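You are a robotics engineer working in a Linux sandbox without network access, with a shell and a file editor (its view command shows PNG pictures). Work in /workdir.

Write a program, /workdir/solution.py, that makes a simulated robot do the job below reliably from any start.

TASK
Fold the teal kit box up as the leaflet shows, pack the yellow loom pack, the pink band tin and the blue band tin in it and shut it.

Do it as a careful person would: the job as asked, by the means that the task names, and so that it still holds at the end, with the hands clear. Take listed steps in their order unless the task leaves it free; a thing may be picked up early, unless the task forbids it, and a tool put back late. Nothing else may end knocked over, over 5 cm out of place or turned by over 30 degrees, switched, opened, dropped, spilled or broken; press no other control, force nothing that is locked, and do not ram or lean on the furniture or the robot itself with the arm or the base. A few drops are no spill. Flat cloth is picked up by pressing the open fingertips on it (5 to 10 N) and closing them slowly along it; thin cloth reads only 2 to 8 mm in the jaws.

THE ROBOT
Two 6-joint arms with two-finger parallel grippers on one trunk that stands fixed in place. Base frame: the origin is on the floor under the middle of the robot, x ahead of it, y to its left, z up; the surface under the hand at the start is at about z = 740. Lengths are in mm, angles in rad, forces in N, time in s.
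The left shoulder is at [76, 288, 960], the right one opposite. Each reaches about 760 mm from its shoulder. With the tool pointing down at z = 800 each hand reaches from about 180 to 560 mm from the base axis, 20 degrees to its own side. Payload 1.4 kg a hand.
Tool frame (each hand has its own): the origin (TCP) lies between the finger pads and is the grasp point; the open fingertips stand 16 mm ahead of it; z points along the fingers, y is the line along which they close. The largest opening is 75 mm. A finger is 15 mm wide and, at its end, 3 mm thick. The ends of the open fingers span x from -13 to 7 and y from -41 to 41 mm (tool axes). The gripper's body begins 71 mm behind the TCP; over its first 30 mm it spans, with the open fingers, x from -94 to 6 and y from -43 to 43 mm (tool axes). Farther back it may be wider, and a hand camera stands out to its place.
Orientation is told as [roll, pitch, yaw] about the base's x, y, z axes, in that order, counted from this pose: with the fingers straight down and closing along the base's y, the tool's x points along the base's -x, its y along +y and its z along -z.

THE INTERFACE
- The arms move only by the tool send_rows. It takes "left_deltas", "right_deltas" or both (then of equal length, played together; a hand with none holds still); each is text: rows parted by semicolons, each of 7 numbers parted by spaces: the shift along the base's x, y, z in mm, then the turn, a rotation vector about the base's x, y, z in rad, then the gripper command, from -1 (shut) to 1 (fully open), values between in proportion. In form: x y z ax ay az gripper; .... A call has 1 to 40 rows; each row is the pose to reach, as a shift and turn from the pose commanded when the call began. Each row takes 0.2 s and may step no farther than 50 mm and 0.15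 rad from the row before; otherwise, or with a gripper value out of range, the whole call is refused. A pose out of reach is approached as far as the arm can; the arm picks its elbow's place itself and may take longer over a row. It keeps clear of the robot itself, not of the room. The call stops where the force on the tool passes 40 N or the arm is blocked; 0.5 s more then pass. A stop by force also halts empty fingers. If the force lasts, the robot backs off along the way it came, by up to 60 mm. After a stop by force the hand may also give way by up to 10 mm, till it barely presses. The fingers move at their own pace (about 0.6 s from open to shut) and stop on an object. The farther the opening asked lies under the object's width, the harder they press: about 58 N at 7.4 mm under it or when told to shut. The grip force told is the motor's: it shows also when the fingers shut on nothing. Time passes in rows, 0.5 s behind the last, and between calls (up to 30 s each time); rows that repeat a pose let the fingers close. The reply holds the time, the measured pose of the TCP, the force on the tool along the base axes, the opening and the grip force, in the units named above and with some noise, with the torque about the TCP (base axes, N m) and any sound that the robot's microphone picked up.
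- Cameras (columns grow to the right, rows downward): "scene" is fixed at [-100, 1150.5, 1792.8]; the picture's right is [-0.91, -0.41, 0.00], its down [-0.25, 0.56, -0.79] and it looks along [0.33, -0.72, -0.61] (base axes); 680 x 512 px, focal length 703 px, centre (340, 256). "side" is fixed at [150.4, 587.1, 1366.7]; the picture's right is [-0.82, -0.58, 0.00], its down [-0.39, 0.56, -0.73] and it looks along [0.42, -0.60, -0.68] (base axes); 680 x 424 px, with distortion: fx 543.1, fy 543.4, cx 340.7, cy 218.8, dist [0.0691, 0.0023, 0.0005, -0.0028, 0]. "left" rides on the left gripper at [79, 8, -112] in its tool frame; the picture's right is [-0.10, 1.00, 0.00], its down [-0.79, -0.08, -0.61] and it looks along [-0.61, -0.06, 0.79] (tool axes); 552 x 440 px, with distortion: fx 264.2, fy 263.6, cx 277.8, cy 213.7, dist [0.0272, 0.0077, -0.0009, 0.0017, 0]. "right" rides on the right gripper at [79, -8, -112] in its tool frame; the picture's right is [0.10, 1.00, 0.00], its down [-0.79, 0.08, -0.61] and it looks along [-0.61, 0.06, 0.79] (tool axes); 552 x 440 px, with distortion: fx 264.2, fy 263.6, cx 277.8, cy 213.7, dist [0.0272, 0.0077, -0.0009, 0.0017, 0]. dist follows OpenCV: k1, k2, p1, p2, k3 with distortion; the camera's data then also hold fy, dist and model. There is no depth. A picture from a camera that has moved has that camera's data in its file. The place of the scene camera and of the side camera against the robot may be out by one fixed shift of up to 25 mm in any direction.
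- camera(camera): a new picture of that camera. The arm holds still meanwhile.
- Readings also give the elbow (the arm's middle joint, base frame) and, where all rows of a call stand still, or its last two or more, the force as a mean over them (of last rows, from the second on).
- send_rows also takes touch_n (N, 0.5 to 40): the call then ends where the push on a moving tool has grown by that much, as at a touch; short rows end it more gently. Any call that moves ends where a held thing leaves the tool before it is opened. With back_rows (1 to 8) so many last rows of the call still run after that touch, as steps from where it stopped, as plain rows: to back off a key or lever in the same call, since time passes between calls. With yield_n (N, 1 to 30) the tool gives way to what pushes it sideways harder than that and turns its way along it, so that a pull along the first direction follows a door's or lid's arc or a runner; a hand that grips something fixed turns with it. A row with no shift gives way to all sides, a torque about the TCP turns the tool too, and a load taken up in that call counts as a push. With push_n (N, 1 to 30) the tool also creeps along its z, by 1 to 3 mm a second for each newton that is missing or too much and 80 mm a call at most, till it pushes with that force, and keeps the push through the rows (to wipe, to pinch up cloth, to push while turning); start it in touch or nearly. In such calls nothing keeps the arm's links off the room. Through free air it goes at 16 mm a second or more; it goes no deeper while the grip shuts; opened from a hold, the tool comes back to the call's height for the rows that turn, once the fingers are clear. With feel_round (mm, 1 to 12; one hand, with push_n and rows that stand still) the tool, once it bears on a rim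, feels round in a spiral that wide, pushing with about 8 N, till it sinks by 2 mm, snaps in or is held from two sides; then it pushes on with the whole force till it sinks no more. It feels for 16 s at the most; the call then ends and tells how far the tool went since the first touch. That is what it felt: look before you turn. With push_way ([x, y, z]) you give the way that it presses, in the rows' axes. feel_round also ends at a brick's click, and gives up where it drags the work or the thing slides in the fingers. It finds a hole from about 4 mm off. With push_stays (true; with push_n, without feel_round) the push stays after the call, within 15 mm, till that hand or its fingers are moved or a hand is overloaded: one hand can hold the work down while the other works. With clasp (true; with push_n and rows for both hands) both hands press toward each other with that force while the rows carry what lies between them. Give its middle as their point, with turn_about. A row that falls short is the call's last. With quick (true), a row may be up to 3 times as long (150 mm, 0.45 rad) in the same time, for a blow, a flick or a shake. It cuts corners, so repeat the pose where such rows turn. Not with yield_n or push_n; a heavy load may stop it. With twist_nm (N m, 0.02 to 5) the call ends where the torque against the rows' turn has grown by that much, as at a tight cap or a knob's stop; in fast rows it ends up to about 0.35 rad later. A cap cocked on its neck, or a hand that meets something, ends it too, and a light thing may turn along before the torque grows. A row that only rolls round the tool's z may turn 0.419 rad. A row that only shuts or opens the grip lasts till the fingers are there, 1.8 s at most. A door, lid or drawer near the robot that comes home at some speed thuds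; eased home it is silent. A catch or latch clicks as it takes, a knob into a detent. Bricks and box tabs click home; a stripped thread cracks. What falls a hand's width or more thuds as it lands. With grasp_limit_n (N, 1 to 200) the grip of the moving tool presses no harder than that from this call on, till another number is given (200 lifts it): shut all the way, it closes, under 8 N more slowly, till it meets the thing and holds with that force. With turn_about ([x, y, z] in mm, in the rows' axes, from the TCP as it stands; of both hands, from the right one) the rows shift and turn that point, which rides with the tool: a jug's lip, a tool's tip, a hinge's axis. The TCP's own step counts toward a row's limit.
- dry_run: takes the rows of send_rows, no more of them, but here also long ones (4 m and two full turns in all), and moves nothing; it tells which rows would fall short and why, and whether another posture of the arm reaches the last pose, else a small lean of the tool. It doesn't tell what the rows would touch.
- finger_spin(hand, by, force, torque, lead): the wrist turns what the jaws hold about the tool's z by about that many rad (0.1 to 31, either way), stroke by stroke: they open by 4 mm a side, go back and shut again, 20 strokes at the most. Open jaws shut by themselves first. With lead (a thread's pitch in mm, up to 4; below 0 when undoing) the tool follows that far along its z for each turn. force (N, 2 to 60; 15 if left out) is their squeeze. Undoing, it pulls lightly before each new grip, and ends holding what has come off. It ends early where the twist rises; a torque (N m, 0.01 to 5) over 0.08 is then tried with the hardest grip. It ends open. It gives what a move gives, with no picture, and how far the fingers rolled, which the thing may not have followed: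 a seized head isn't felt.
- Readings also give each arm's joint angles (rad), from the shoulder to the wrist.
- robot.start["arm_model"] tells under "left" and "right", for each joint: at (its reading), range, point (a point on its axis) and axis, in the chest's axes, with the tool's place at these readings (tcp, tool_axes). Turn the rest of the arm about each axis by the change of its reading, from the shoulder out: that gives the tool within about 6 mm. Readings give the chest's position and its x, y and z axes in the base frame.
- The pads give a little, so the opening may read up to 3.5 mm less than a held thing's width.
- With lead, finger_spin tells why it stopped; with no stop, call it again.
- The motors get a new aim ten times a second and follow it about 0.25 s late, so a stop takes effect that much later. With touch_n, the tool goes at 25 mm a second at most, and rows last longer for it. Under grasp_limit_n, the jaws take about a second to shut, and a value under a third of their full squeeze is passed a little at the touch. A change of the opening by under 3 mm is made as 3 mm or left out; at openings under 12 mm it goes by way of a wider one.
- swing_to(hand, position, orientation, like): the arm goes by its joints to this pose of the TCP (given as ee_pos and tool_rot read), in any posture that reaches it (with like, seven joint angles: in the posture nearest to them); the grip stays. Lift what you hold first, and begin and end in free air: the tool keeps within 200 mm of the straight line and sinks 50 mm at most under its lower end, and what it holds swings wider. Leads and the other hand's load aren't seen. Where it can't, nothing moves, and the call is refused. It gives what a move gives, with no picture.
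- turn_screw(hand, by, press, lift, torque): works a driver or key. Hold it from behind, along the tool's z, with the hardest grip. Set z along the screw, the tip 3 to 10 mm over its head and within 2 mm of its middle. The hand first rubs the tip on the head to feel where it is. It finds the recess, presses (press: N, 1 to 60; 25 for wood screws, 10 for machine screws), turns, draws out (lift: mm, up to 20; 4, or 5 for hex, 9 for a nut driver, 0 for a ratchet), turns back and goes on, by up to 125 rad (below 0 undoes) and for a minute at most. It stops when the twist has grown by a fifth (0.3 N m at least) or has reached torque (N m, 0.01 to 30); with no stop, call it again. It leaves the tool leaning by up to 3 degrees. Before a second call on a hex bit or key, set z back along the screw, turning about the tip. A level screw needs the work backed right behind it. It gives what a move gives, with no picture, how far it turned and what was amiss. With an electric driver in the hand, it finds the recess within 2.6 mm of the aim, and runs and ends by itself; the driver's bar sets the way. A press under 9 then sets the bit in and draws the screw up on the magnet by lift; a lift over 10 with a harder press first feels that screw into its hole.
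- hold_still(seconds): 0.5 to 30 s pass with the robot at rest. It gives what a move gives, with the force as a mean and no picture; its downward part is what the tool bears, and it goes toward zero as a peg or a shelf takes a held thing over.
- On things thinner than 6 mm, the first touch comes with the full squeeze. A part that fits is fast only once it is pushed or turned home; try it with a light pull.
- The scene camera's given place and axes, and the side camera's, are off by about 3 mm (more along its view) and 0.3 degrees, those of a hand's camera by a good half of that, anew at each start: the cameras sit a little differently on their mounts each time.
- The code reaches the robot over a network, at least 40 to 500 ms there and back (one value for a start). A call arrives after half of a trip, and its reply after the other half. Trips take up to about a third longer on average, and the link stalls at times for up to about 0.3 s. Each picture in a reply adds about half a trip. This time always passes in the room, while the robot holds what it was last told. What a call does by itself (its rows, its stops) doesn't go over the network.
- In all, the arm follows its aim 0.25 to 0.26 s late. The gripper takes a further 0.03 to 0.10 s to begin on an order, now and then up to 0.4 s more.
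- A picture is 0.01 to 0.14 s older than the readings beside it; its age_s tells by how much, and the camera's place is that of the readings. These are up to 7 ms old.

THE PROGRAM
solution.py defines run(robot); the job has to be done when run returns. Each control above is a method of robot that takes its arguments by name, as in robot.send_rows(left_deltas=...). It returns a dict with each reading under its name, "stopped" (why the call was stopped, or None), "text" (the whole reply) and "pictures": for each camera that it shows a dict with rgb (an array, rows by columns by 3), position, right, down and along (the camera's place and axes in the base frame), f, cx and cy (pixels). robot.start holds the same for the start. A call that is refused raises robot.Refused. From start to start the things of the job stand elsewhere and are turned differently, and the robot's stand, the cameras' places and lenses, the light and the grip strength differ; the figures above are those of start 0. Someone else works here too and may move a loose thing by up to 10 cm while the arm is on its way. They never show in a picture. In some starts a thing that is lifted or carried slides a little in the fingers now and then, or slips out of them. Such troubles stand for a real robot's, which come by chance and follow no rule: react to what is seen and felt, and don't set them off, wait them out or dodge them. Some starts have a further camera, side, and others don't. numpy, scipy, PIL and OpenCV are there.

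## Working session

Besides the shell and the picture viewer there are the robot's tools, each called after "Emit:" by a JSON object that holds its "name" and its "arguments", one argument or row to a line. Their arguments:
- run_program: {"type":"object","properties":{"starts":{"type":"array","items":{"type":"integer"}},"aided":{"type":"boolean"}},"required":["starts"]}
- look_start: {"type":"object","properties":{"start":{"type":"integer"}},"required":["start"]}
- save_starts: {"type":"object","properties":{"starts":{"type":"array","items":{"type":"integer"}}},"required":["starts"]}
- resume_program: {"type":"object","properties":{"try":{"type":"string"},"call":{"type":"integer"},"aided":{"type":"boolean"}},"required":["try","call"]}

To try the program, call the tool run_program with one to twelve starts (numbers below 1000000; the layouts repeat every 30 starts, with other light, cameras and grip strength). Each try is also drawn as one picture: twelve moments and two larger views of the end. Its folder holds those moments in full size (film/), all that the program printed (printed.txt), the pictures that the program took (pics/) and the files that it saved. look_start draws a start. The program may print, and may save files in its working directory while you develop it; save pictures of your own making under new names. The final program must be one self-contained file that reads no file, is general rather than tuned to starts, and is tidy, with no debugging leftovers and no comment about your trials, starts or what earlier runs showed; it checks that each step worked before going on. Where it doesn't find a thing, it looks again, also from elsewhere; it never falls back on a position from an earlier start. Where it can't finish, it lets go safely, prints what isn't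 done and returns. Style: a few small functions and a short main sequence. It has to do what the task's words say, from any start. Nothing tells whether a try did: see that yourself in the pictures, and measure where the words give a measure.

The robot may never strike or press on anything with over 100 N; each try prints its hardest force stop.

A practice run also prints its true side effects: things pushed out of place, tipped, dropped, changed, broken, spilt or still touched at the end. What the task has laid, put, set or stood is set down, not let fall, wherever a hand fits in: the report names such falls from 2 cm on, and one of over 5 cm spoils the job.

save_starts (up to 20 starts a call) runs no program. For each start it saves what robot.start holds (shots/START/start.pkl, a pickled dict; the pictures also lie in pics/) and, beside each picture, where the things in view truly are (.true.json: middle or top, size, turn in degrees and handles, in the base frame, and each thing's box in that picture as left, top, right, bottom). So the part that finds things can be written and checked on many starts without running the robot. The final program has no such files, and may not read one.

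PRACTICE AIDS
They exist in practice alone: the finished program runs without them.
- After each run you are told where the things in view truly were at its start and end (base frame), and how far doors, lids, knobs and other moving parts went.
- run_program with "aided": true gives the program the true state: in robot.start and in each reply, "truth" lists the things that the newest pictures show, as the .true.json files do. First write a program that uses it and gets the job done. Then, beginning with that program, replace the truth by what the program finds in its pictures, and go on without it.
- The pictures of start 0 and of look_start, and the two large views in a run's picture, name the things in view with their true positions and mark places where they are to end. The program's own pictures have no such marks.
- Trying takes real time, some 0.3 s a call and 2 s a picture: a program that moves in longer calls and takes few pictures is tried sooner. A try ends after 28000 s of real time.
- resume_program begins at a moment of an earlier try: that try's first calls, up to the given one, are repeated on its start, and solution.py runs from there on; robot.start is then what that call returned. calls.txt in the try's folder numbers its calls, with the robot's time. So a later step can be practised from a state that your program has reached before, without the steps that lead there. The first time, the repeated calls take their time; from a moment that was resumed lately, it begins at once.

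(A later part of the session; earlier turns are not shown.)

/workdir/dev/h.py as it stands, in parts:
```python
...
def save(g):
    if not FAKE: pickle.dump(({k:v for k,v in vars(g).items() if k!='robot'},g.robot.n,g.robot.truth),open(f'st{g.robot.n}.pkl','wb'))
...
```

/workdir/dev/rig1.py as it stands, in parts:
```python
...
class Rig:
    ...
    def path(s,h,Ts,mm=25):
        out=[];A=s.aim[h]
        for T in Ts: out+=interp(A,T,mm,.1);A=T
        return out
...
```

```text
truly, parts that move: teal kit box front wall turns from 90 (shut) to 0 (open) degrees: 0 at the start, 0 to 92.1 on the way, 89 at the end; teal kit box right front ear turns from 90 (shut) to 0 (open) degrees: -0 at the start, -0 to 172 on the way, 89.4 at the end; teal kit box right inner wall turns from 90 (shut) to 0 (open) degrees: -0 at the start, -0 to 105 on the way, 87.4 at the end; teal kit box right wall top turns from 90 (shut) to 0 (open) degrees: -0 at the start, -0.4 to 100.5 on the way, 91.8 at the end; teal kit box right outer wall turns from 90 (shut) to 0 (open) degrees: -0 at the start, -0 to 90.5 on the way, 89.5 at the end; teal kit box left front ear turns from 90 (shut) to 0 (open) degrees: -0 at the start, -0 to 172 on the way, 89.4 at the end; teal kit box left outer wall turns from 90 (shut) to 0 (open) degrees: -0 at the start, -0 to 90.5 on the way, 89.5 at the end; teal kit box right back ear turns from 90 (shut) to 0 (open) degrees: 0 at the start, -48.4 to 172 on the way, 89.5 at the end

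start 459: the program ran to its end; ended at 1061 s after 647 calls; force stops 0; side effects: none; picture: runs/187_start459/film.png
truly, at the start (base frame, mm): teal kit box middle [286.0, 107.0, 741.0], turned -75.0 degrees; yellow loom pack middle [292.0, -330.0, 758.0], turned 171.0 degrees; teal kit box inside top [290.0, 108.0, 742.0], turned -75.0 degrees; pink band tin middle [316.0, -181.0, 757.0], turned 171.0 degrees; blue band tin middle [304.0, -256.0, 757.0], turned 171.0 degrees; teal kit box front wall middle [213.0, 88.0, 741.0], turned to 0.0 degrees (shut 90.0, open 0.0); teal kit box right outer wall middle [315.0, 0.0, 741.0], turned to -0.0 degrees (shut 90.0, open 0.0); teal kit box right front ear middle [242.0, -14.0, 741.0], turned to -0.0 degrees (shut 90.0, open 0.0); teal kit box right wall top middle [322.0, -26.0, 741.0], turned to -0.0 degrees (shut 90.0, open 0.0); teal kit box back wall middle [360.0, 127.0, 741.0], turned to -0.0 degrees (shut 90.0, open 0.0); teal kit box right back ear middle [386.0, 25.0, 741.0], turned to 0.0 degrees (shut 90.0, open 0.0); teal kit box right inner wall middle [329.0, -52.0, 741.0], turned to -0.0 degrees (shut 90.0, open 0.0); teal kit box left front ear middle [187.0, 190.0, 741.0], turned to -0.0 degrees (shut 90.0, open 0.0); teal kit box left outer wall middle [257.0, 214.0, 741.0], turned to -0.0 degrees (shut 90.0, open 0.0); party goods board middle [304.0, -256.0, 744.0], turned 171.0 degrees; teal kit box left back ear middle [331.0, 228.0, 741.0], turned to 0.0 degrees (shut 90.0, open 0.0)
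truly, at the end (base frame, mm): teal kit box middle [395.0, 58.0, 741.0], turned -93.0 degrees; yellow loom pack middle [397.0, 60.0, 752.0], turned 178.0 degrees; teal kit box inside top [399.0, 58.0, 742.0], turned -93.0 degrees; pink band tin middle [396.0, 105.0, 751.0], turned -55.0 degrees; blue band tin middle [393.0, 12.0, 751.0], turned -71.0 degrees; party goods board middle [304.0, -256.0, 744.0], turned 171.0 degrees; teal kit box left wall top middle [399.0, 142.0, 791.0], turned to 95.1 degrees (shut 90.0, open 0.0); teal kit box right wall top middle [390.0, -25.0, 791.0], turned to 93.1 degrees (shut 90.0, open 0.0); teal kit box left front ear middle [370.0, 143.0, 765.0], turned to 89.4 degrees (shut 90.0, open 0.0); teal kit box right front ear middle [361.0, -24.0, 765.0], turned to 89.4 degrees (shut 90.0, open 0.0); teal kit box left outer wall middle [399.0, 144.0, 766.0], turned to 89.5 degrees (shut 90.0, open 0.0); teal kit box right outer wall middle [390.0, -28.0, 766.0], turned to 89.5 degrees (shut 90.0, open 0.0); teal kit box left inner wall middle [399.0, 139.0, 766.0], turned to 84.0 degrees (shut 90.0, open 0.0); teal kit box left lid wing middle [398.0, 134.0, 771.0], turned to 94.6 degrees (shut 90.0, open 0.0); teal kit box right inner wall middle [390.0, -22.0, 766.0], turned to 86.1 degrees (shut 90.0, open 0.0); teal kit box right lid wing middle [389.0, -18.0, 771.0], turned to 93.7 degrees (shut 90.0, open 0.0)
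truly, parts that move: teal kit box front wall turns from 90 (shut) to 0 (open) degrees: 0 at the start, 0 to 93 on the way, 89 at the end; teal kit box right outer wall turns from 90 (shut) to 0 (open) degrees: -0 at the start, -0 to 90.5 on the way, 89.5 at the end; teal kit box right front ear turns from 90 (shut) to 0 (open) degrees: -0 at the start, -0 to 172 on the way, 89.4 at the end; teal kit box right wall top turns from 90 (shut) to 0 (open) degrees: -0 at the start, -0.4 to 95.1 on the way, 93.1 at the end; teal kit box back wall turns from 90 (shut) to 0 (open) degrees: -0 at the start, -0 to 157.7 on the way, 91.5 at the end; teal kit box right back ear turns from 90 (shut) to 0 (open) degrees: 0 at the start, -44.6 to 172 on the way, 89.5 at the end; teal kit box right inner wall turns from 90 (shut) to 0 (open) degrees: -0 at the start, -0 to 102.6 on the way, 86.1 at the end; teal kit box left front ear turns from 90 (shut) to 0 (open) degrees: -0 at the start, -0 to 172 on the way, 89.4 at the end
Trying to fold the lid's left wing: the fold stands at 8 degrees

start 460: the program ran to its end; ended at 1059 s after 632 calls; force stops 0; side effects: none; picture: runs/187_start460/film.png
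truly, at the start (base frame, mm): teal kit box middle [277.0, 181.0, 741.0], turned -93.0 degrees; yellow loom pack middle [457.0, -241.0, 758.0], turned -119.0 degrees; teal kit box inside top [281.0, 181.0, 742.0], turned -93.0 degrees; pink band tin middle [325.0, -169.0, 757.0], turned -119.0 degrees; blue band tin middle [391.0, -205.0, 757.0], turned -119.0 degrees; teal kit box back wall middle [353.0, 178.0, 741.0], turned to -0.0 degrees (shut 90.0, open 0.0); teal kit box lid middle [428.0, 174.0, 741.0], turned to -0.0 degrees (shut 90.0, open 0.0); teal kit box right back ear middle [346.0, 72.0, 741.0], turned to 0.0 degrees (shut 90.0, open 0.0); party goods board middle [391.0, -205.0, 744.0], turned -119.0 degrees; teal kit box right lid wing middle [425.0, 78.0, 741.0], turned to 0.0 degrees (shut 90.0, open 0.0); teal kit box left back ear middle [356.0, 283.0, 741.0], turned to 0.0 degrees (shut 90.0, open 0.0); teal kit box right outer wall middle [271.0, 70.0, 741.0], turned to -0.0 degrees (shut 90.0, open 0.0); teal kit box left lid wing middle [434.0, 269.0, 741.0], turned to 0.0 degrees (shut 90.0, open 0.0); teal kit box tuck flap middle [499.0, 170.0, 741.0], turned to -0.0 degrees (shut 90.0, open 0.0); teal kit box right wall top middle [270.0, 43.0, 741.0], turned to -0.0 degrees (shut 90.0, open 0.0); teal kit box left outer wall middle [282.0, 292.0, 741.0], turned to -0.0 degrees (shut 90.0, open 0.0)
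truly, at the end (base frame, mm): teal kit box middle [397.0, 61.0, 741.0], turned -92.0 degrees; yellow loom pack middle [395.0, 59.0, 752.0], turned 179.0 degrees; teal kit box inside top [401.0, 61.0, 742.0], turned -92.0 degrees; pink band tin middle [397.0, 108.0, 751.0], turned 15.0 degrees; blue band tin middle [397.0, 14.0, 751.0], turned -1.0 degrees; party goods board middle [391.0, -205.0, 744.0], turned -119.0 degrees; teal kit box right wall top middle [394.0, -23.0, 791.0], turned to 91.1 degrees (shut 90.0, open 0.0); teal kit box left wall top middle [401.0, 145.0, 791.0], turned to 95.1 degrees (shut 90.0, open 0.0); teal kit box right front ear middle [365.0, -21.0, 765.0], turned to 89.4 degrees (shut 90.0, open 0.0); teal kit box left front ear middle [371.0, 146.0, 765.0], turned to 89.4 degrees (shut 90.0, open 0.0); teal kit box right outer wall middle [394.0, -25.0, 766.0], turned to 89.5 degrees (shut 90.0, open 0.0); teal kit box right inner wall middle [394.0, -20.0, 767.0], turned to 88.0 degrees (shut 90.0, open 0.0); teal kit box left outer wall middle [401.0, 147.0, 766.0], turned to 89.5 degrees (shut 90.0, open 0.0); teal kit box right lid wing middle [393.0, -15.0, 771.0], turned to 95.0 degrees (shut 90.0, open 0.0); teal kit box left inner wall middle [401.0, 142.0, 766.0], turned to 84.0 degrees (shut 90.0, open 0.0); teal kit box left lid wing middle [399.0, 137.0, 771.0], turned to 94.0 degrees (shut 90.0, open 0.0)
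truly, parts that move: teal kit box back wall turns from 90 (shut) to 0 (open) degrees: -0 at the start, -0 to 161.3 on the way, 91.5 at the end; teal kit box lid turns from 90 (shut) to 0 (open) degrees: -0 at the start, -85.6 to 91.1 on the way, 90.9 at the end; teal kit box right back ear turns from 90 (shut) to 0 (open) degrees: 0 at the start, -58.6 to 172 on the way, 89.5 at the end; teal kit box right lid wing turns from 90 (shut) to 0 (open) degrees: 0 at the start, -0.5 to 172 on the way, 95 at the end; teal kit box left back ear turns from 90 (shut) to 0 (open) degrees: 0 at the start, -58.6 to 163.2 on the way, 89.5 at the end; teal kit box right outer wall turns from 90 (shut) to 0 (open) degrees: -0 at the start, -0 to 90.5 on the way, 89.5 at the end; teal kit box left lid wing turns from 90 (shut) to 0 (open) degrees: 0 at the start, 0 to 172 on the way, 94 at the end; teal kit box tuck flap turns from 90 (shut) to 0 (open) degrees: -0 at the start, -1.5 to 147.6 on the way, 88.6 at the end

start 461: the program ran to its end; ended at 739 s after 599 calls; force stops 0; side effects: none; picture: runs/187_start461/film.png
truly, at the start (base frame, mm): teal kit box middle [436.0, 145.0, 741.0], turned -78.0 degrees; yellow loom pack middle [426.0, -85.0, 760.0], turned 16.0 degrees; teal kit box inside top [440.0, 145.0, 742.0], turned -78.0 degrees; pink band tin middle [467.0, -229.0, 758.0], turned 16.0 degrees; blue band tin middle [447.0, -157.0, 759.0], turned 16.0 degrees; party goods board middle [447.0, -157.0, 745.0], turned 16.0 degrees; teal kit box front wall middle [362.0, 128.0, 741.0], turned to 0.0 degrees (shut 90.0, open 0.0); teal kit box left front ear middle [340.0, 232.0, 741.0], turned to -0.0 degrees (shut 90.0, open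 0.0); teal kit box right front ear middle [385.0, 26.0, 741.0], turned to -0.0 degrees (shut 90.0, open 0.0); teal kit box left outer wall middle [412.0, 253.0, 741.0], turned to -0.0 degrees (shut 90.0, open 0.0); teal kit box right inner wall middle [471.0, -17.0, 741.0], turned to -0.0 degrees (shut 90.0, open 0.0); teal kit box left wall top middle [406.0, 280.0, 741.0], turned to -0.0 degrees (shut 90.0, open 0.0); teal kit box right outer wall middle [459.0, 36.0, 741.0], turned to 0.0 degrees (shut 90.0, open 0.0); teal kit box right wall top middle [465.0, 9.0, 741.0], turned to -0.1 degrees (shut 90.0, open 0.0); teal kit box left inner wall middle [400.0, 306.0, 741.0], turned to -0.0 degrees (shut 90.0, open 0.0); teal kit box back wall middle [510.0, 161.0, 741.0], turned to -0.0 degrees (shut 90.0, open 0.0)
truly, at the end (base frame, mm): teal kit box middle [395.0, 79.0, 741.0], turned -94.0 degrees; yellow loom pack middle [391.0, 78.0, 752.0], turned -2.0 degrees; teal kit box inside top [399.0, 78.0, 742.0], turned -94.0 degrees; pink band tin middle [391.0, 123.0, 751.0], turned 134.0 degrees; blue band tin middle [388.0, 34.0, 751.0], turned 117.0 degrees; party goods board middle [447.0, -157.0, 744.0], turned 16.0 degrees; teal kit box left wall top middle [400.0, 162.0, 791.0], turned to 95.4 degrees (shut 90.0, open 0.0); teal kit box right wall top middle [389.0, -5.0, 791.0], turned to 86.4 degrees (shut 90.0, open 0.0); teal kit box left front ear middle [371.0, 164.0, 765.0], turned to 89.4 degrees (shut 90.0, open 0.0); teal kit box right front ear middle [360.0, -3.0, 765.0], turned to 89.4 degrees (shut 90.0, open 0.0); teal kit box left outer wall middle [401.0, 165.0, 766.0], turned to 89.5 degrees (shut 90.0, open 0.0); teal kit box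 right outer wall middle [389.0, -7.0, 766.0], turned to 89.5 degrees (shut 90.0, open 0.0); teal kit box left lid wing middle [399.0, 155.0, 771.0], turned to 93.3 degrees (shut 90.0, open 0.0); teal kit box left inner wall middle [400.0, 159.0, 766.0], turned to 83.8 degrees (shut 90.0, open 0.0); teal kit box right inner wall middle [389.0, -2.0, 767.0], turned to 92.8 degrees (shut 90.0, open 0.0); teal kit box right lid wing middle [388.0, 2.0, 771.0], turned to 93.1 degrees (shut 90.0, open 0.0)
truly, parts that move: teal kit box front wall turns from 90 (shut) to 0 (open) degrees: 0 at the start, 0 to 92.2 on the way, 89.1 at the end; teal kit box left front ear turns from 90 (shut) to 0 (open) degrees: -0 at the start, -0 to 172 on the way, 89.4 at the end; teal kit box right front ear turns from 90 (shut) to 0 (open) degrees: -0 at the start, -0 to 172 on the way, 89.4 at the end; teal kit box left outer wall turns from 90 (shut) to 0 (open) degrees: -0 at the start, -0 to 90.5 on the way, 89.5 at the end; teal kit box right inner wall turns from 90 (shut) to 0 (open) degrees: -0 at the start, -0 to 108.7 on the way, 92.8 at the end; teal kit box left wall top turns from 90 (shut) to 0 (open) degrees: -0 at the start, -0 to 100.6 on the way, 95.4 at the end; teal kit box right outer wall turns from 90 (shut) to 0 (open) degrees: 0 at the start, 0 to 90.6 on the way, 89.5 at the end; teal kit box right wall top turns from 90 (shut) to 0 (open) degrees: -0.1 at the start, -0.4 to 87.8 on the way, 86.4 at the end

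start 462: the program ran to its end; ended at 909 s after 625 calls; force stops 0; side effects: none; picture: runs/187_start462/film.png
truly, at the start (base frame, mm): teal kit box middle [381.0, 54.0, 741.0], turned -86.0 degrees; yellow loom pack middle [412.0, -181.0, 760.0], turned -15.0 degrees; teal kit box inside top [385.0, 54.0, 742.0], turned -86.0 degrees; pink band tin middle [373.0, -325.0, 758.0], turned -15.0 degrees; blue band tin middle [393.0, -253.0, 759.0], turned -15.0 degrees; teal kit box front wall middle [305.0, 48.0, 741.0], turned to 0.0 degrees (shut 90.0, open 0.0); teal kit box right front ear middle [314.0, -57.0, 741.0], turned to 0.0 degrees (shut 90.0, open 0.0); teal kit box left front ear middle [300.0, 154.0, 741.0], turned to -0.0 degrees (shut 90.0, open 0.0); teal kit box right outer wall middle [388.0, -57.0, 741.0], turned to 0.0 degrees (shut 90.0, open 0.0); teal kit box right wall top middle [390.0, -84.0, 741.0], turned to -0.1 degrees (shut 90.0, open 0.0); teal kit box left outer wall middle [373.0, 164.0, 741.0], turned to -0.0 degrees (shut 90.0, open 0.0); teal kit box right inner wall middle [392.0, -111.0, 741.0], turned to -0.1 degrees (shut 90.0, open 0.0); teal kit box back wall middle [457.0, 59.0, 741.0], turned to -0.0 degrees (shut 90.0, open 0.0); teal kit box left wall top middle [372.0, 192.0, 741.0], turned to 0.0 degrees (shut 90.0, open 0.0); party goods board middle [393.0, -253.0, 745.0], turned -15.0 degrees; teal kit box right back ear middle [462.0, -47.0, 741.0], turned to 0.0 degrees (shut 90.0, open 0.0)
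truly, at the end (base frame, mm): teal kit box middle [402.0, 60.0, 741.0], turned -93.0 degrees; yellow loom pack middle [397.0, 58.0, 752.0], turned -2.0 degrees; teal kit box inside top [406.0, 59.0, 742.0], turned -93.0 degrees; pink band tin middle [402.0, 105.0, 751.0], turned 132.0 degrees; blue band tin middle [398.0, 14.0, 751.0], turned 99.0 degrees; party goods board middle [394.0, -252.0, 744.0], turned -16.0 degrees; teal kit box left wall top middle [406.0, 143.0, 791.0], turned to 95.2 degrees (shut 90.0, open 0.0); teal kit box right wall top middle [398.0, -24.0, 791.0], turned to 91.3 degrees (shut 90.0, open 0.0); teal kit box left front ear middle [376.0, 145.0, 765.0], turned to 89.4 degrees (shut 90.0, open 0.0); teal kit box right front ear middle [368.0, -22.0, 765.0], turned to 89.4 degrees (shut 90.0, open 0.0); teal kit box left outer wall middle [406.0, 146.0, 766.0], turned to 89.5 degrees (shut 90.0, open 0.0); teal kit box right outer wall middle [398.0, -26.0, 766.0], turned to 89.5 degrees (shut 90.0, open 0.0); teal kit box left lid wing middle [404.0, 136.0, 771.0], turned to 93.1 degrees (shut 90.0, open 0.0); teal kit box left inner wall middle [405.0, 140.0, 766.0], turned to 84.0 degrees (shut 90.0, open 0.0); teal kit box right inner wall middle [398.0, -21.0, 767.0], turned to 87.8 degrees (shut 90.0, open 0.0); teal kit box right lid wing middle [397.0, -17.0, 771.0], turned to 93.3 degrees (shut 90.0, open 0.0)
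truly, parts that move: teal kit box front wall turns from 90 (shut) to 0 (open) degrees: 0 at the start, 0 to 93.3 on the way, 89 at the end; teal kit box right front ear turns from 90 (shut) to 0 (open) degrees: 0 at the start, 0 to 172 on the way, 89.4 at the end; teal kit box left front ear turns from 90 (shut) to 0 (open) degrees: -0 at the start, -0 to 172 on the way, 89.4 at the end; teal kit box right outer wall turns from 90 (shut) to 0 (open) degrees: 0 at the start, 0 to 90.5 on the way, 89.5 at the end; teal kit box right wall top turns from 90 (shut) to 0 (open) degrees: -0.1 at the start, -0.3 to 100.3 on the way, 91.3 at the end; teal kit box left outer wall turns from 90 (shut) to 0 (open) degrees: -0 at the start, -0 to 90.5 on the way, 89.5 at the end; teal kit box right inner wall turns from 90 (shut) to 0 (open) degrees: -0.1 at the start, -0.1 to 105.7 on the way, 87.8 at the end; teal kit box back wall turns from 90 (shut) to 0 (open) degrees: -0 at the start, -0 to 157.4 on the way, 91.4 at the end

start 463: the program ran to its end; ended at 1034 s after 598 calls; force stops 0; side effects: none; picture: runs/187_start463/film.png
truly, at the start (base frame, mm): teal kit box middle [280.0, 148.0, 741.0], turned -106.0 degrees; yellow loom pack middle [472.0, -222.0, 758.0], turned -112.0 degrees; teal kit box inside top [284.0, 146.0, 742.0], turned -106.0 degrees; pink band tin middle [333.0, -166.0, 757.0], turned -112.0 degrees; blue band tin middle [402.0, -194.0, 757.0], turned -112.0 degrees; party goods board middle [402.0, -194.0, 744.0], turned -112.0 degrees; teal kit box right outer wall middle [250.0, 41.0, 741.0], turned to -0.0 degrees (shut 90.0, open 0.0); teal kit box right wall top middle [242.0, 14.0, 741.0], turned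 to -0.0 degrees (shut 90.0, open 0.0); teal kit box right back ear middle [323.0, 26.0, 741.0], turned to 0.0 degrees (shut 90.0, open 0.0); teal kit box right front ear middle [180.0, 67.0, 741.0], turned to -0.0 degrees (shut 90.0, open 0.0); teal kit box right inner wall middle [235.0, -11.0, 741.0], turned to -0.0 degrees (shut 90.0, open 0.0); teal kit box back wall middle [353.0, 127.0, 741.0], turned to -0.0 degrees (shut 90.0, open 0.0); teal kit box front wall middle [208.0, 168.0, 741.0], turned to 0.0 degrees (shut 90.0, open 0.0); teal kit box right lid wing middle [401.0, 14.0, 741.0], turned to 0.0 degrees (shut 90.0, open 0.0); teal kit box lid middle [425.0, 106.0, 741.0], turned to -0.0 degrees (shut 90.0, open 0.0); teal kit box left outer wall middle [311.0, 254.0, 741.0], turned to -0.0 degrees (shut 90.0, open 0.0)
truly, at the end (base frame, mm): teal kit box middle [403.0, 60.0, 741.0], turned -91.0 degrees; yellow loom pack middle [402.0, 57.0, 752.0], turned 179.0 degrees; teal kit box inside top [407.0, 60.0, 742.0], turned -91.0 degrees; pink band tin middle [402.0, 103.0, 751.0], turned 9.0 degrees; blue band tin middle [401.0, 14.0, 751.0], turned 8.0 degrees; party goods board middle [402.0, -194.0, 744.0], turned -112.0 degrees; teal kit box right wall top middle [401.0, -24.0, 791.0], turned to 91.7 degrees (shut 90.0, open 0.0); teal kit box left wall top middle [404.0, 144.0, 791.0], turned to 95.0 degrees (shut 90.0, open 0.0); teal kit box right front ear middle [372.0, -23.0, 765.0], turned to 89.4 degrees (shut 90.0, open 0.0); teal kit box left front ear middle [375.0, 144.0, 765.0], turned to 89.4 degrees (shut 90.0, open 0.0); teal kit box right outer wall middle [401.0, -26.0, 766.0], turned to 89.5 degrees (shut 90.0, open 0.0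); teal kit box right inner wall middle [401.0, -21.0, 767.0], turned to 87.5 degrees (shut 90.0, open 0.0); teal kit box left outer wall middle [404.0, 146.0, 766.0], turned to 89.5 degrees (shut 90.0, open 0.0); teal kit box right lid wing middle [400.0, -15.0, 771.0], turned to 96.0 degrees (shut 90.0, open 0.0); teal kit box left inner wall middle [404.0, 141.0, 766.0], turned to 84.2 degrees (shut 90.0, open 0.0); teal kit box left lid wing middle [403.0, 136.0, 771.0], turned to 96.3 degrees (shut 90.0, open 0.0)
truly, parts that move: teal kit box right outer wall turns from 90 (shut) to 0 (open) degrees: -0 at the start, -0 to 90.5 on the way, 89.5 at the end; teal kit box right wall top turns from 90 (shut) to 0 (open) degrees: -0 at the start, -0.3 to 100.2 on the way, 91.7 at the end; teal kit box right back ear turns from 90 (shut) to 0 (open) degrees: 0 at the start, -50.5 to 172 on the way, 89.5 at the end; teal kit box right front ear turns from 90 (shut) to 0 (open) degrees: -0 at the start, -0 to 172 on the way, 89.4 at the end; teal kit box right inner wall turns from 90 (shut) to 0 (open) degrees: -0 at the start, -0 to 106.2 on the way, 87.5 at the end; teal kit box back wall turns from 90 (shut) to 0 (open) degrees: -0 at the start, -0 to 159.1 on the way, 91.4 at the end; teal kit box front wall turns from 90 (shut) to 0 (open) degrees: 0 at the start, 0 to 91.8 on the way, 89.1 at the end; teal kit box right lid wing turns from 90 (shut) to 0 (open) degrees: 0 at the start, -0.5 to 172 on the way, 96 at the end

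start 464: the program ran to its end; ended at 834 s after 597 calls; force stops 0; side effects: none; picture: runs/187_start464/film.png
truly, at the start (base frame, mm): teal kit box middle [350.0, 238.0, 741.0], turned -121.0 degrees; yellow loom pack middle [446.0, -214.0, 758.0], turned -146.0 degrees; teal kit box inside top [354.0, 236.0, 742.0], turned -121.0 degrees; pink band tin middle [362.0, -90.0, 757.0], turned -146.0 degrees; blue band tin middle [404.0, -152.0, 757.0], turned -146.0 degrees; teal kit box right outer wall middle [294.0, 142.0, 741.0], turned to -0.0 degrees (shut 90.0, open 0.0); teal kit box right wall top middle [280.0, 119.0, 741.0], turned to -0.0 degrees (shut 90.0, open 0.0); teal kit box right inner wall middle [266.0, 96.0, 741.0], turned to -0.0 degrees (shut 90.0, open 0.0); teal kit box right back ear middle [361.0, 109.0, 741.0], turned to 0.0 degrees (shut 90.0, open 0.0); teal kit box right front ear middle [233.0, 185.0, 741.0], turned to -0.0 degrees (shut 90.0, open 0.0); teal kit box back wall middle [416.0, 199.0, 741.0], turned to -0.0 degrees (shut 90.0, open 0.0); teal kit box front wall middle [285.0, 276.0, 741.0], turned to 0.0 degrees (shut 90.0, open 0.0); teal kit box right lid wing middle [433.0, 78.0, 741.0], turned to 0.0 degrees (shut 90.0, open 0.0); party goods board middle [404.0, -152.0, 744.0], turned -146.0 degrees; teal kit box lid middle [480.0, 161.0, 741.0], turned to -0.0 degrees (shut 90.0, open 0.0); teal kit box left outer wall middle [407.0, 333.0, 741.0], turned to -0.0 degrees (shut 90.0, open 0.0)
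truly, at the end (base frame, mm): teal kit box middle [392.0, 75.0, 741.0], turned -93.0 degrees; yellow loom pack middle [392.0, 74.0, 752.0], turned 177.0 degrees; teal kit box inside top [396.0, 75.0, 742.0], turned -93.0 degrees; pink band tin middle [389.0, 125.0, 751.0], turned -41.0 degrees; blue band tin middle [390.0, 30.0, 751.0], turned -44.0 degrees; party goods board middle [404.0, -152.0, 744.0], turned -146.0 degrees; teal kit box right wall top middle [387.0, -9.0, 791.0], turned to 88.0 degrees (shut 90.0, open 0.0); teal kit box left wall top middle [397.0, 158.0, 791.0], turned to 95.7 degrees (shut 90.0, open 0.0); teal kit box right front ear middle [358.0, -7.0, 765.0], turned to 89.4 degrees (shut 90.0, open 0.0); teal kit box left front ear middle [367.0, 160.0, 765.0], turned to 89.4 degrees (shut 90.0, open 0.0); teal kit box right outer wall middle [387.0, -11.0, 766.0], turned to 89.5 degrees (shut 90.0, open 0.0); teal kit box right inner wall middle [387.0, -6.0, 767.0], turned to 91.2 degrees (shut 90.0, open 0.0); teal kit box right lid wing middle [386.0, -1.0, 771.0], turned to 94.4 degrees (shut 90.0, open 0.0); teal kit box left outer wall middle [397.0, 161.0, 766.0], turned to 89.5 degrees (shut 90.0, open 0.0); teal kit box left lid wing middle [395.0, 152.0, 771.0], turned to 91.9 degrees (shut 90.0, open 0.0); teal kit box left inner wall middle [396.0, 155.0, 766.0], turned to 83.5 degrees (shut 90.0, open 0.0)
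truly, parts that move: teal kit box right outer wall turns from 90 (shut) to 0 (open) degrees: -0 at the start, -0 to 90.6 on the way, 89.5 at the end; teal kit box right wall top turns from 90 (shut) to 0 (open) degrees: -0 at the start, -0.4 to 91 on the way, 88 at the end; teal kit box right inner wall turns from 90 (shut) to 0 (open) degrees: -0 at the start, -0 to 108.1 on the way, 91.2 at the end; teal kit box right back ear turns from 90 (shut) to 0 (open) degrees: 0 at the start, -41.7 to 172 on the way, 89.5 at the end; teal kit box right front ear turns from 90 (shut) to 0 (open) degrees: -0 at the start, -0 to 172 on the way, 89.4 at the end; teal kit box back wall turns from 90 (shut) to 0 (open) degrees: -0 at the start, -0 to 157.5 on the way, 91.5 at the end; teal kit box front wall turns from 90 (shut) to 0 (open) degrees: 0 at the start, 0 to 93.5 on the way, 89 at the end; teal kit box right lid wing turns from 90 (shut) to 0 (open) degrees: 0 at the start, 0 to 172 on the way, 94.4 at the end

start 465: the program ran to its end; ended at 873 s after 625 calls; force stops 0; side effects: none; picture: runs/187_start465/film.png
truly, at the start (base frame, mm): teal kit box middle [307.0, 38.0, 741.0], turned -106.0 degrees; yellow loom pack middle [382.0, -238.0, 758.0], turned -12.0 degrees; teal kit box inside top [311.0, 37.0, 742.0], turned -106.0 degrees; pink band tin middle [352.0, -385.0, 757.0], turned -12.0 degrees; blue band tin middle [367.0, -311.0, 757.0], turned -12.0 degrees; teal kit box front wall middle [234.0, 59.0, 741.0], turned to 0.0 degrees (shut 90.0, open 0.0); teal kit box right outer wall middle [277.0, -69.0, 741.0], turned to -0.0 degrees (shut 90.0, open 0.0); teal kit box right front ear middle [207.0, -43.0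, 741.0], turned to -0.0 degrees (shut 90.0, open 0.0); teal kit box back wall middle [380.0, 18.0, 741.0], turned to -0.0 degrees (shut 90.0, open 0.0); teal kit box right wall top middle [269.0, -95.0, 741.0], turned to -0.0 degrees (shut 90.0, open 0.0); teal kit box right back ear middle [350.0, -83.0, 741.0], turned to 0.0 degrees (shut 90.0, open 0.0); teal kit box left front ear middle [264.0, 160.0, 741.0], turned to -0.0 degrees (shut 90.0, open 0.0); teal kit box left outer wall middle [337.0, 145.0, 741.0], turned to -0.0 degrees (shut 90.0, open 0.0); teal kit box right inner wall middle [262.0, -121.0, 741.0], turned to -0.0 degrees (shut 90.0, open 0.0); party goods board middle [367.0, -311.0, 744.0], turned -12.0 degrees; teal kit box left wall top middle [344.0, 171.0, 741.0], turned to -0.0 degrees (shut 90.0, open 0.0)
truly, at the end (base frame, mm): teal kit box middle [392.0, 57.0, 741.0], turned -93.0 degrees; yellow loom pack middle [391.0, 56.0, 752.0], turned -2.0 degrees; teal kit box inside top [396.0, 57.0, 742.0], turned -93.0 degrees; pink band tin middle [393.0, 101.0, 751.0], turned 137.0 degrees; blue band tin middle [391.0, 13.0, 751.0], turned 121.0 degrees; party goods board middle [367.0, -311.0, 744.0], turned -12.0 degrees; teal kit box right wall top middle [388.0, -27.0, 791.0], turned to 93.1 degrees (shut 90.0, open 0.0); teal kit box left wall top middle [396.0, 141.0, 791.0], turned to 95.1 degrees (shut 90.0, open 0.0); teal kit box left front ear middle [366.0, 142.0, 765.0], turned to 89.4 degrees (shut 90.0, open 0.0); teal kit box right front ear middle [359.0, -25.0, 765.0], turned to 89.4 degrees (shut 90.0, open 0.0); teal kit box right outer wall middle [388.0, -29.0, 766.0], turned to 89.5 degrees (shut 90.0, open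 0.0); teal kit box left outer wall middle [396.0, 143.0, 766.0], turned to 89.5 degrees (shut 90.0, open 0.0); teal kit box right inner wall middle [388.0, -24.0, 766.0], turned to 86.1 degrees (shut 90.0, open 0.0); teal kit box left inner wall middle [396.0, 138.0, 766.0], turned to 84.0 degrees (shut 90.0, open 0.0); teal kit box left lid wing middle [394.0, 133.0, 771.0], turned to 93.7 degrees (shut 90.0, open 0.0); teal kit box right lid wing middle [387.0, -19.0, 771.0], turned to 93.9 degrees (shut 90.0, open 0.0)
truly, parts that move: teal kit box front wall turns from 90 (shut) to 0 (open) degrees: 0 at the start, 0 to 91.5 on the way, 89 at the end; teal kit box right outer wall turns from 90 (shut) to 0 (open) degrees: -0 at the start, -0 to 90.5 on the way, 89.5 at the end; teal kit box right front ear turns from 90 (shut) to 0 (open) degrees: -0 at the start, -0 to 172 on the way, 89.4 at the end; teal kit box back wall turns from 90 (shut) to 0 (open) degrees: -0 at the start, -0 to 159.4 on the way, 91.4 at the end; teal kit box right wall top turns from 90 (shut) to 0 (open) degrees: -0 at the start, -0.3 to 100.2 on the way, 93.1 at the end; teal kit box right back ear turns from 90 (shut) to 0 (open) degrees: 0 at the start, -50.5 to 172 on the way, 89.5 at the end; teal kit box left front ear turns from 90 (shut) to 0 (open) degrees: -0 at the start, -0 to 172 on the way, 89.4 at the end; teal kit box left outer wall turns from 90 (shut) to 0 (open) degrees: -0 at the start, -0 to 90.5 on the way, 89.5 at the end

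start 466: the program ran to its end; ended at 782 s after 614 calls; force stops 0; side effects: none; picture: runs/187_start466/film.png
truly, at the start (base frame, mm): teal kit box middle [335.0, 74.0, 741.0], turned -56.0 degrees; yellow loom pack middle [287.0, -222.0, 758.0], turned 34.0 degrees; teal kit box inside top [338.0, 77.0, 742.0], turned -56.0 degrees; pink band tin middle [370.0, -347.0, 757.0], turned 34.0 degrees; blue band tin middle [328.0, -285.0, 757.0], turned 34.0 degrees; party goods board middle [328.0, -285.0, 744.0], turned 34.0 degrees; teal kit box front wall middle [272.0, 32.0, 741.0], turned to 0.0 degrees (shut 90.0, open 0.0); teal kit box right front ear middle [332.0, -55.0, 741.0], turned to -0.0 degrees (shut 90.0, open 0.0); teal kit box left front ear middle [214.0, 120.0, 741.0], turned to -0.0 degrees (shut 90.0, open 0.0); teal kit box right outer wall middle [396.0, -18.0, 741.0], turned to -0.0 degrees (shut 90.0, open 0.0); teal kit box left outer wall middle [273.0, 166.0, 741.0], turned to -0.0 degrees (shut 90.0, open 0.0); teal kit box back wall middle [398.0, 117.0, 741.0], turned to -0.0 degrees (shut 90.0, open 0.0); teal kit box right wall top middle [412.0, -40.0, 741.0], turned to -0.0 degrees (shut 90.0, open 0.0); teal kit box left wall top middle [257.0, 189.0, 741.0], turned to -0.0 degrees (shut 90.0, open 0.0); teal kit box right inner wall middle [427.0, -63.0, 741.0], turned to -0.0 degrees (shut 90.0, open 0.0); teal kit box left inner wall middle [243.0, 211.0, 741.0], turned to -0.0 degrees (shut 90.0, open 0.0)
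truly, at the end (base frame, mm): teal kit box middle [391.0, 58.0, 741.0], turned -91.0 degrees; yellow loom pack middle [396.0, 60.0, 752.0], turned -1.0 degrees; teal kit box inside top [395.0, 58.0, 742.0], turned -91.0 degrees; pink band tin middle [389.0, 104.0, 751.0], turned -176.0 degrees; blue band tin middle [391.0, 11.0, 751.0], turned 168.0 degrees; party goods board middle [328.0, -285.0, 744.0], turned 34.0 degrees; teal kit box right wall top middle [389.0, -26.0, 791.0], turned to 93.6 degrees (shut 90.0, open 0.0); teal kit box left wall top middle [393.0, 142.0, 791.0], turned to 95.0 degrees (shut 90.0, open 0.0); teal kit box right front ear middle [360.0, -25.0, 765.0], turned to 89.4 degrees (shut 90.0, open 0.0); teal kit box left front ear middle [364.0, 142.0, 765.0], turned to 89.4 degrees (shut 90.0, open 0.0); teal kit box right outer wall middle [389.0, -28.0, 766.0], turned to 89.5 degrees (shut 90.0, open 0.0); teal kit box left outer wall middle [393.0, 144.0, 766.0], turned to 89.5 degrees (shut 90.0, open 0.0); teal kit box right inner wall middle [389.0, -23.0, 766.0], turned to 85.6 degrees (shut 90.0, open 0.0); teal kit box right lid wing middle [388.0, -18.0, 771.0], turned to 93.3 degrees (shut 90.0, open 0.0); teal kit box left inner wall middle [393.0, 139.0, 766.0], turned to 84.2 degrees (shut 90.0, open 0.0); teal kit box left lid wing middle [392.0, 134.0, 771.0], turned to 93.7 degrees (shut 90.0, open 0.0)
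truly, parts that move: teal kit box front wall turns from 90 (shut) to 0 (open) degrees: 0 at the start, 0 to 93.4 on the way, 89.1 at the end; teal kit box right front ear turns from 90 (shut) to 0 (open) degrees: -0 at the start, -0 to 172 on the way, 89.4 at the end; teal kit box left front ear turns from 90 (shut) to 0 (open) degrees: -0 at the start, -0 to 172 on the way, 89.4 at the end; teal kit box right outer wall turns from 90 (shut) to 0 (open) degrees: -0 at the start, -0 to 90.5 on the way, 89.5 at the end; teal kit box left outer wall turns from 90 (shut) to 0 (open) degrees: -0 at the start, -0.1 to 90.5 on the way, 89.5 at the end; teal kit box back wall turns from 90 (shut) to 0 (open) degrees: -0 at the start, -0 to 159.3 on the way, 91.4 at the end; teal kit box right wall top turns from 90 (shut) to 0 (open) degrees: -0 at the start, -0.3 to 100.1 on the way, 93.6 at the end; teal kit box left wall top turns from 90 (shut) to 0 (open) degrees: -0 at the start, -0.2 to 100.5 on the way, 95 at the end

start 467: the program ran to its end; ended at 907 s after 748 calls; force stops 0; side effects: none; picture: runs/187_start467/film.png
truly, at the start (base frame, mm): teal kit box middle [348.0, 111.0, 741.0], turned -73.0 degrees; yellow loom pack middle [377.0, -240.0, 758.0], turned 85.0 degrees; teal kit box inside top [352.0, 113.0, 742.0], turned -73.0 degrees; pink band tin middle [526.0, -253.0, 757.0], turned 85.0 degrees; blue band tin middle [451.0, -246.0, 757.0], turned 85.0 degrees; teal kit box front wall middle [275.0, 89.0, 741.0], turned to 0.0 degrees (shut 90.0, open 0.0); teal kit box right front ear middle [308.0, -11.0, 741.0], turned to -0.0 degrees (shut 90.0, open 0.0); teal kit box right outer wall middle [380.0, 5.0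, 741.0], turned to -0.0 degrees (shut 90.0, open 0.0); teal kit box right wall top middle [388.0, -21.0, 741.0], turned to -0.0 degrees (shut 90.0, open 0.0); teal kit box left front ear middle [246.0, 190.0, 741.0], turned to -0.0 degrees (shut 90.0, open 0.0); teal kit box right inner wall middle [396.0, -46.0, 741.0], turned to -0.0 degrees (shut 90.0, open 0.0); teal kit box back wall middle [420.0, 134.0, 741.0], turned to -0.0 degrees (shut 90.0, open 0.0); teal kit box right back ear middle [450.0, 33.0, 741.0], turned to 0.0 degrees (shut 90.0, open 0.0); teal kit box left outer wall middle [315.0, 218.0, 741.0], turned to -0.0 degrees (shut 90.0, open 0.0); teal kit box left wall top middle [307.0, 244.0, 741.0], turned to -0.0 degrees (shut 90.0, open 0.0); teal kit box left back ear middle [388.0, 234.0, 741.0], turned to 0.0 degrees (shut 90.0, open 0.0)
truly, at the end (base frame, mm): teal kit box middle [397.0, 63.0, 741.0], turned -93.0 degrees; yellow loom pack middle [393.0, 64.0, 752.0], turned -2.0 degrees; teal kit box inside top [401.0, 63.0, 742.0], turned -93.0 degrees; pink band tin middle [396.0, 113.0, 751.0], turned -172.0 degrees; blue band tin middle [396.0, 17.0, 751.0], turned -158.0 degrees; party goods board middle [451.0, -246.0, 744.0], turned 85.0 degrees; teal kit box right wall top middle [393.0, -21.0, 791.0], turned to 91.5 degrees (shut 90.0, open 0.0); teal kit box left wall top middle [402.0, 146.0, 791.0], turned to 95.5 degrees (shut 90.0, open 0.0); teal kit box left front ear middle [372.0, 148.0, 765.0], turned to 89.4 degrees (shut 90.0, open 0.0); teal kit box right front ear middle [364.0, -19.0, 765.0], turned to 89.4 degrees (shut 90.0, open 0.0); teal kit box right outer wall middle [393.0, -23.0, 766.0], turned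 to 89.5 degrees (shut 90.0, open 0.0); teal kit box right inner wall middle [393.0, -18.0, 767.0], turned to 87.6 degrees (shut 90.0, open 0.0); teal kit box right lid wing middle [392.0, -14.0, 771.0], turned to 93.3 degrees (shut 90.0, open 0.0); teal kit box left outer wall middle [402.0, 149.0, 766.0], turned to 89.5 degrees (shut 90.0, open 0.0); teal kit box left lid wing middle [400.0, 141.0, 771.0], turned to 88.8 degrees (shut 90.0, open 0.0); teal kit box left inner wall middle [401.0, 144.0, 766.0], turned to 83.6 degrees (shut 90.0, open 0.0)
truly, parts that move: teal kit box front wall turns from 90 (shut) to 0 (open) degrees: 0 at the start, -0.1 to 90.7 on the way, 89 at the end; teal kit box right front ear turns from 90 (shut) to 0 (open) degrees: -0 at the start, -0 to 172 on the way, 89.4 at the end; teal kit box right outer wall turns from 90 (shut) to 0 (open) degrees: -0 at the start, -0 to 90.5 on the way, 89.5 at the end; teal kit box right wall top turns from 90 (shut) to 0 (open) degrees: -0 at the start, -0.4 to 100.1 on the way, 91.5 at the end; teal kit box left front ear turns from 90 (shut) to 0 (open) degrees: -0 at the start, -0 to 172 on the way, 89.4 at the end; teal kit box right inner wall turns from 90 (shut) to 0 (open) degrees: -0 at the start, -0 to 104 on the way, 87.6 at the end; teal kit box back wall turns from 90 (shut) to 0 (open) degrees: -0 at the start, -0.7 to 156.3 on the way, 91.4 at the end; teal kit box right back ear turns from 90 (shut) to 0 (open) degrees: 0 at the start, -38.4 to 172 on the way, 89.5 at the end
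Trying to bend the back wall: the fold stands at 10 degrees
Trying to shut the lid: stopped in row 9 (right hand): the held thing left the tool; the commanded pose is now the measured one
Trying to shut the lid: stopped in row 4 (right hand): the held thing left the tool; the commanded pose is now the measured one
```

```bash
cd /workdir; ls runs/187_start456/film; python3 - <<'E'
from PIL import Image,ImageDraw
import glob,os
W=Image.new('RGB',(552*4,440*3))
for i,n in enumerate(range(456,468)):
    f=sorted(glob.glob(f'/workdir/runs/187_start{n}/pics/*_right.png'))[-1]
    im=Image.open(f).convert('RGB');ImageDraw.Draw(im).text((5,5),str(n),fill=(255,0,0));W.paste(im,(552*(i%4),440*(i//4)))
W.resize((W.width*4//5,W.height*4//5)).save('/tmp/end.png')
E
```

```text
00_0s.png
01_35s.png
02_69s.png
03_96s.png
04_143s.png
05_205s.png
06_284s.png
07_399s.png
08_558s.png
09_658s.png
10_771s.png
11_873s.png
```

View /tmp/end.png

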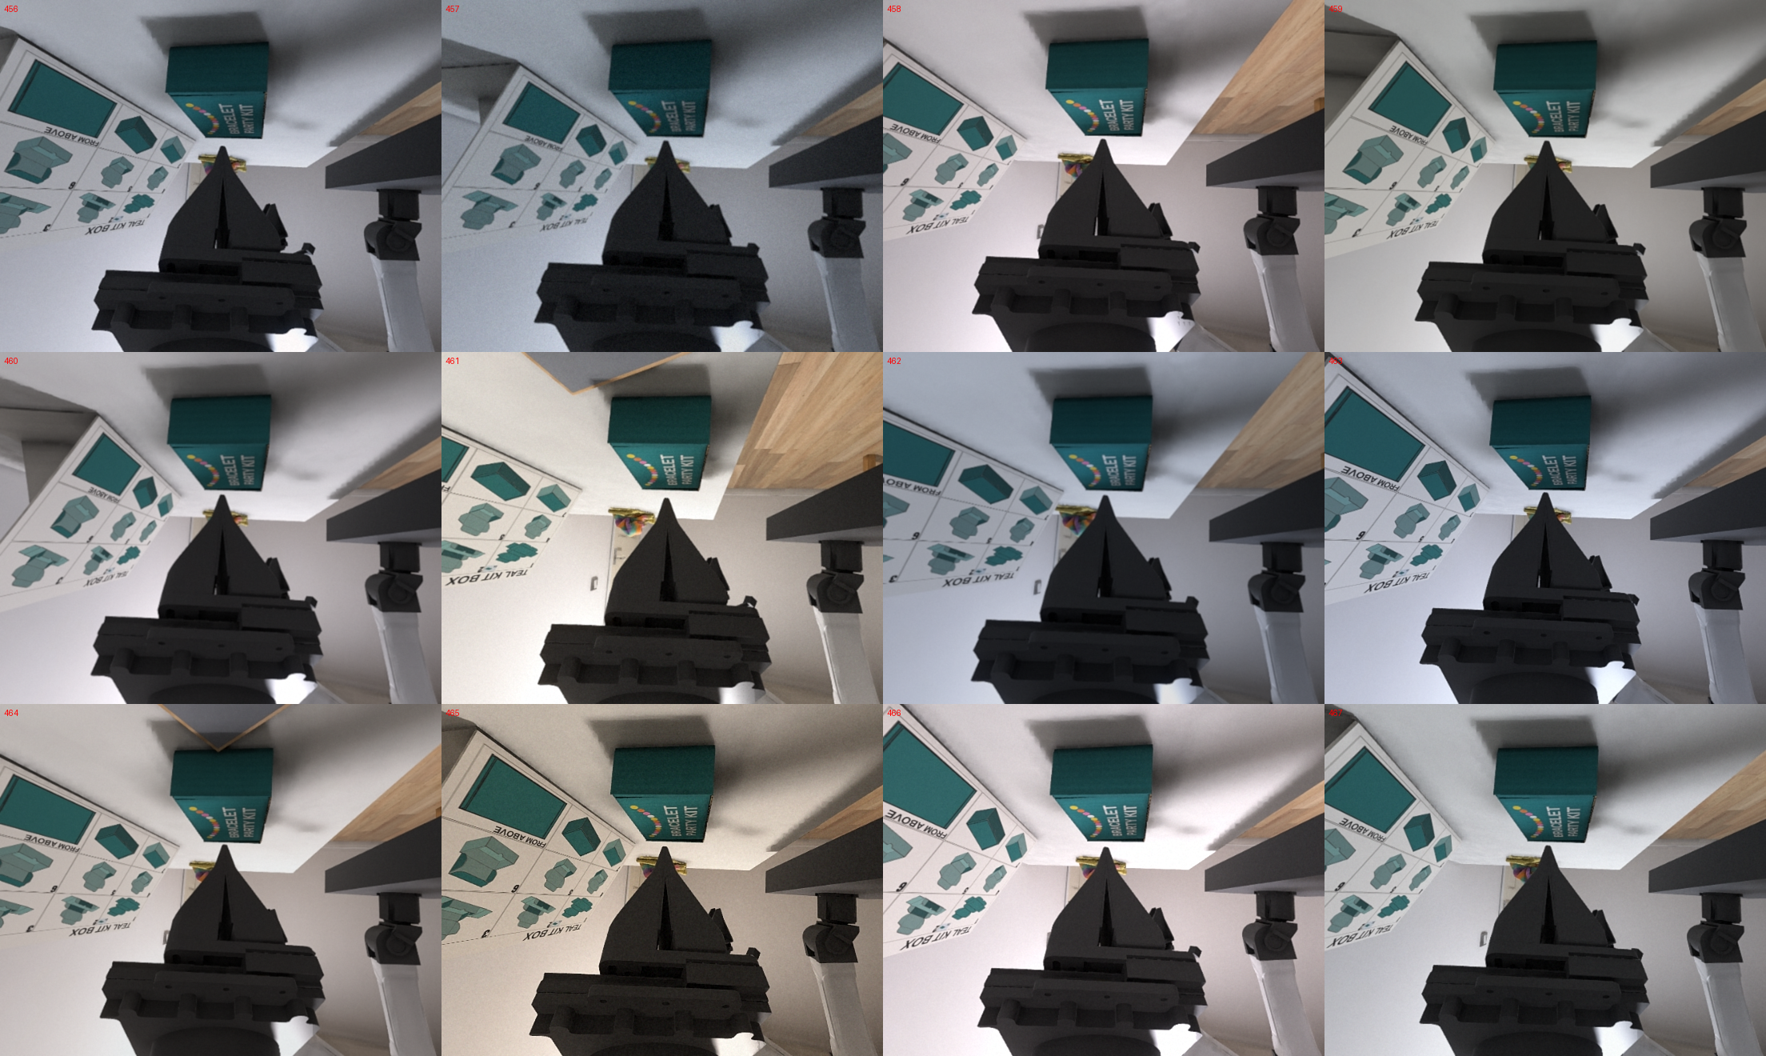

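View /workdir/runs/187_start467/film.png

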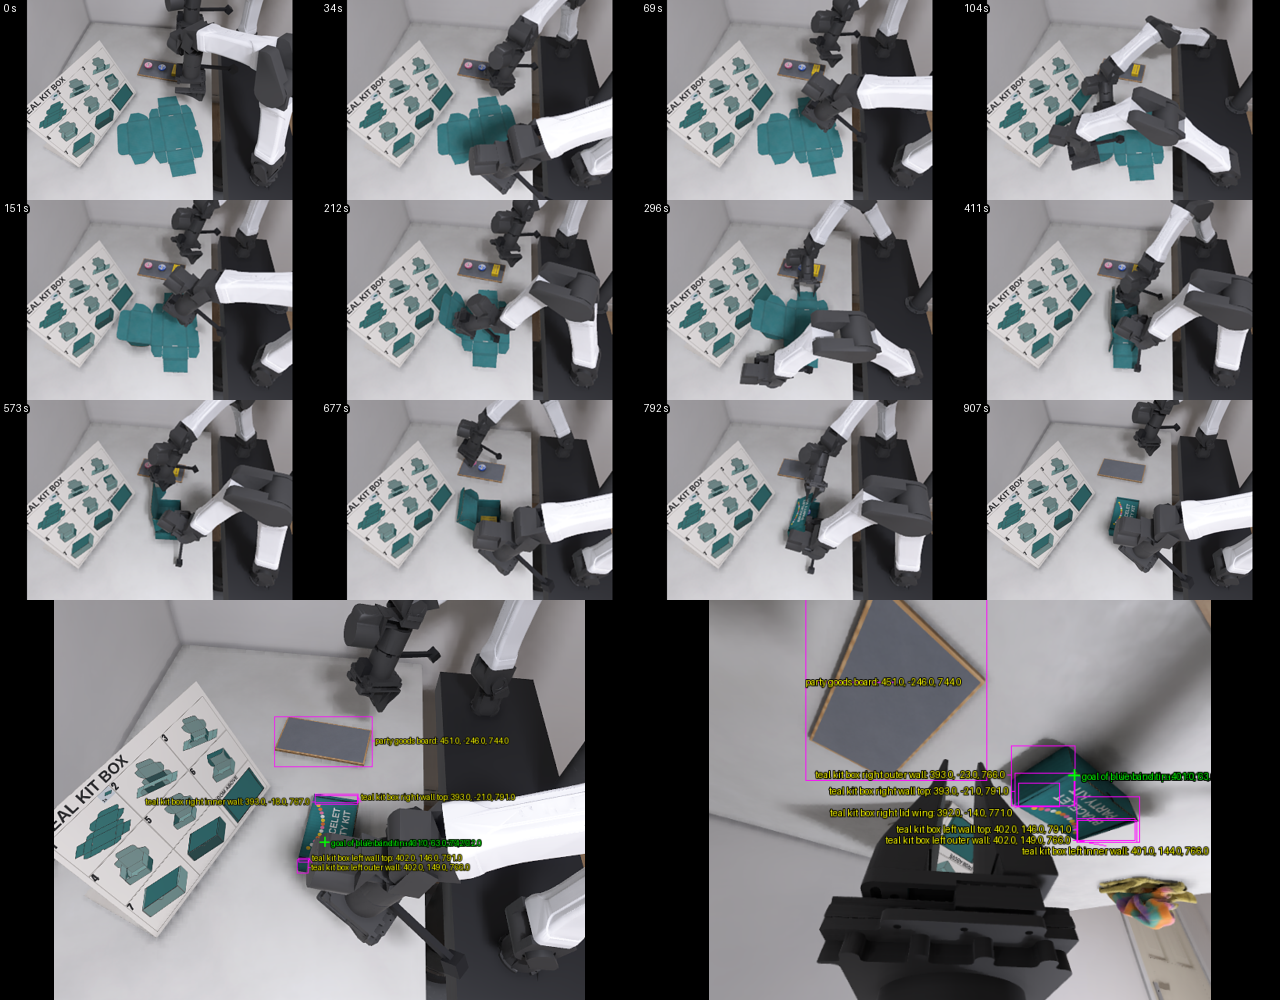

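```bash
cd /workdir; python3 - <<'E'
from PIL import Image,ImageDraw,ImageEnhance
import glob,os
W=Image.new('RGB',(440*4,360*3))
for i,n in enumerate(range(456,468)):
    f=sorted(glob.glob(f'/workdir/runs/187_start{n}/pics/*_right.png'))[-1]
    im=Image.open(f).convert('RGB').crop((185,35,365,185)).resize((440,360),Image.LANCZOS).point(lambda v:int(255*(v/255)**0.6));ImageDraw.Draw(im).text((5,5),str(n),fill=(255,0,0));W.paste(im,(440*(i%4),360*(i//4)))
W.save('/tmp/end.png')
fs=[f for f in sorted(glob.glob('/workdir/runs/187_start456/pics/*_right.png'))]
print([os.path.basename(f)[:3] for f in fs])
fs=fs[-17:-5]
W=Image.new('RGB',(552*4,440*3))
for i,f in enumerate(fs):
    im=Image.open(f).convert('RGB');ImageDraw.Draw(im).text((5,5),os.path.basename(f),fill=(255,0,0));W.paste(im,(552*(i%4),440*(i//4)))
W.resize((W.width*3//4,W.height*3//4)).save('/tmp/m456.png')
E
```

```text
['000', '040', '043', '047', '050', '054', '057', '061', '064', '068', '077', '081', '084', '088', '328', '342', '393', '511', '514', '519', '534', '548', '551', '556', '599', '602', '608', '611', '628', '642', '645', '650', '665', '679', '697', '742', '754']
```

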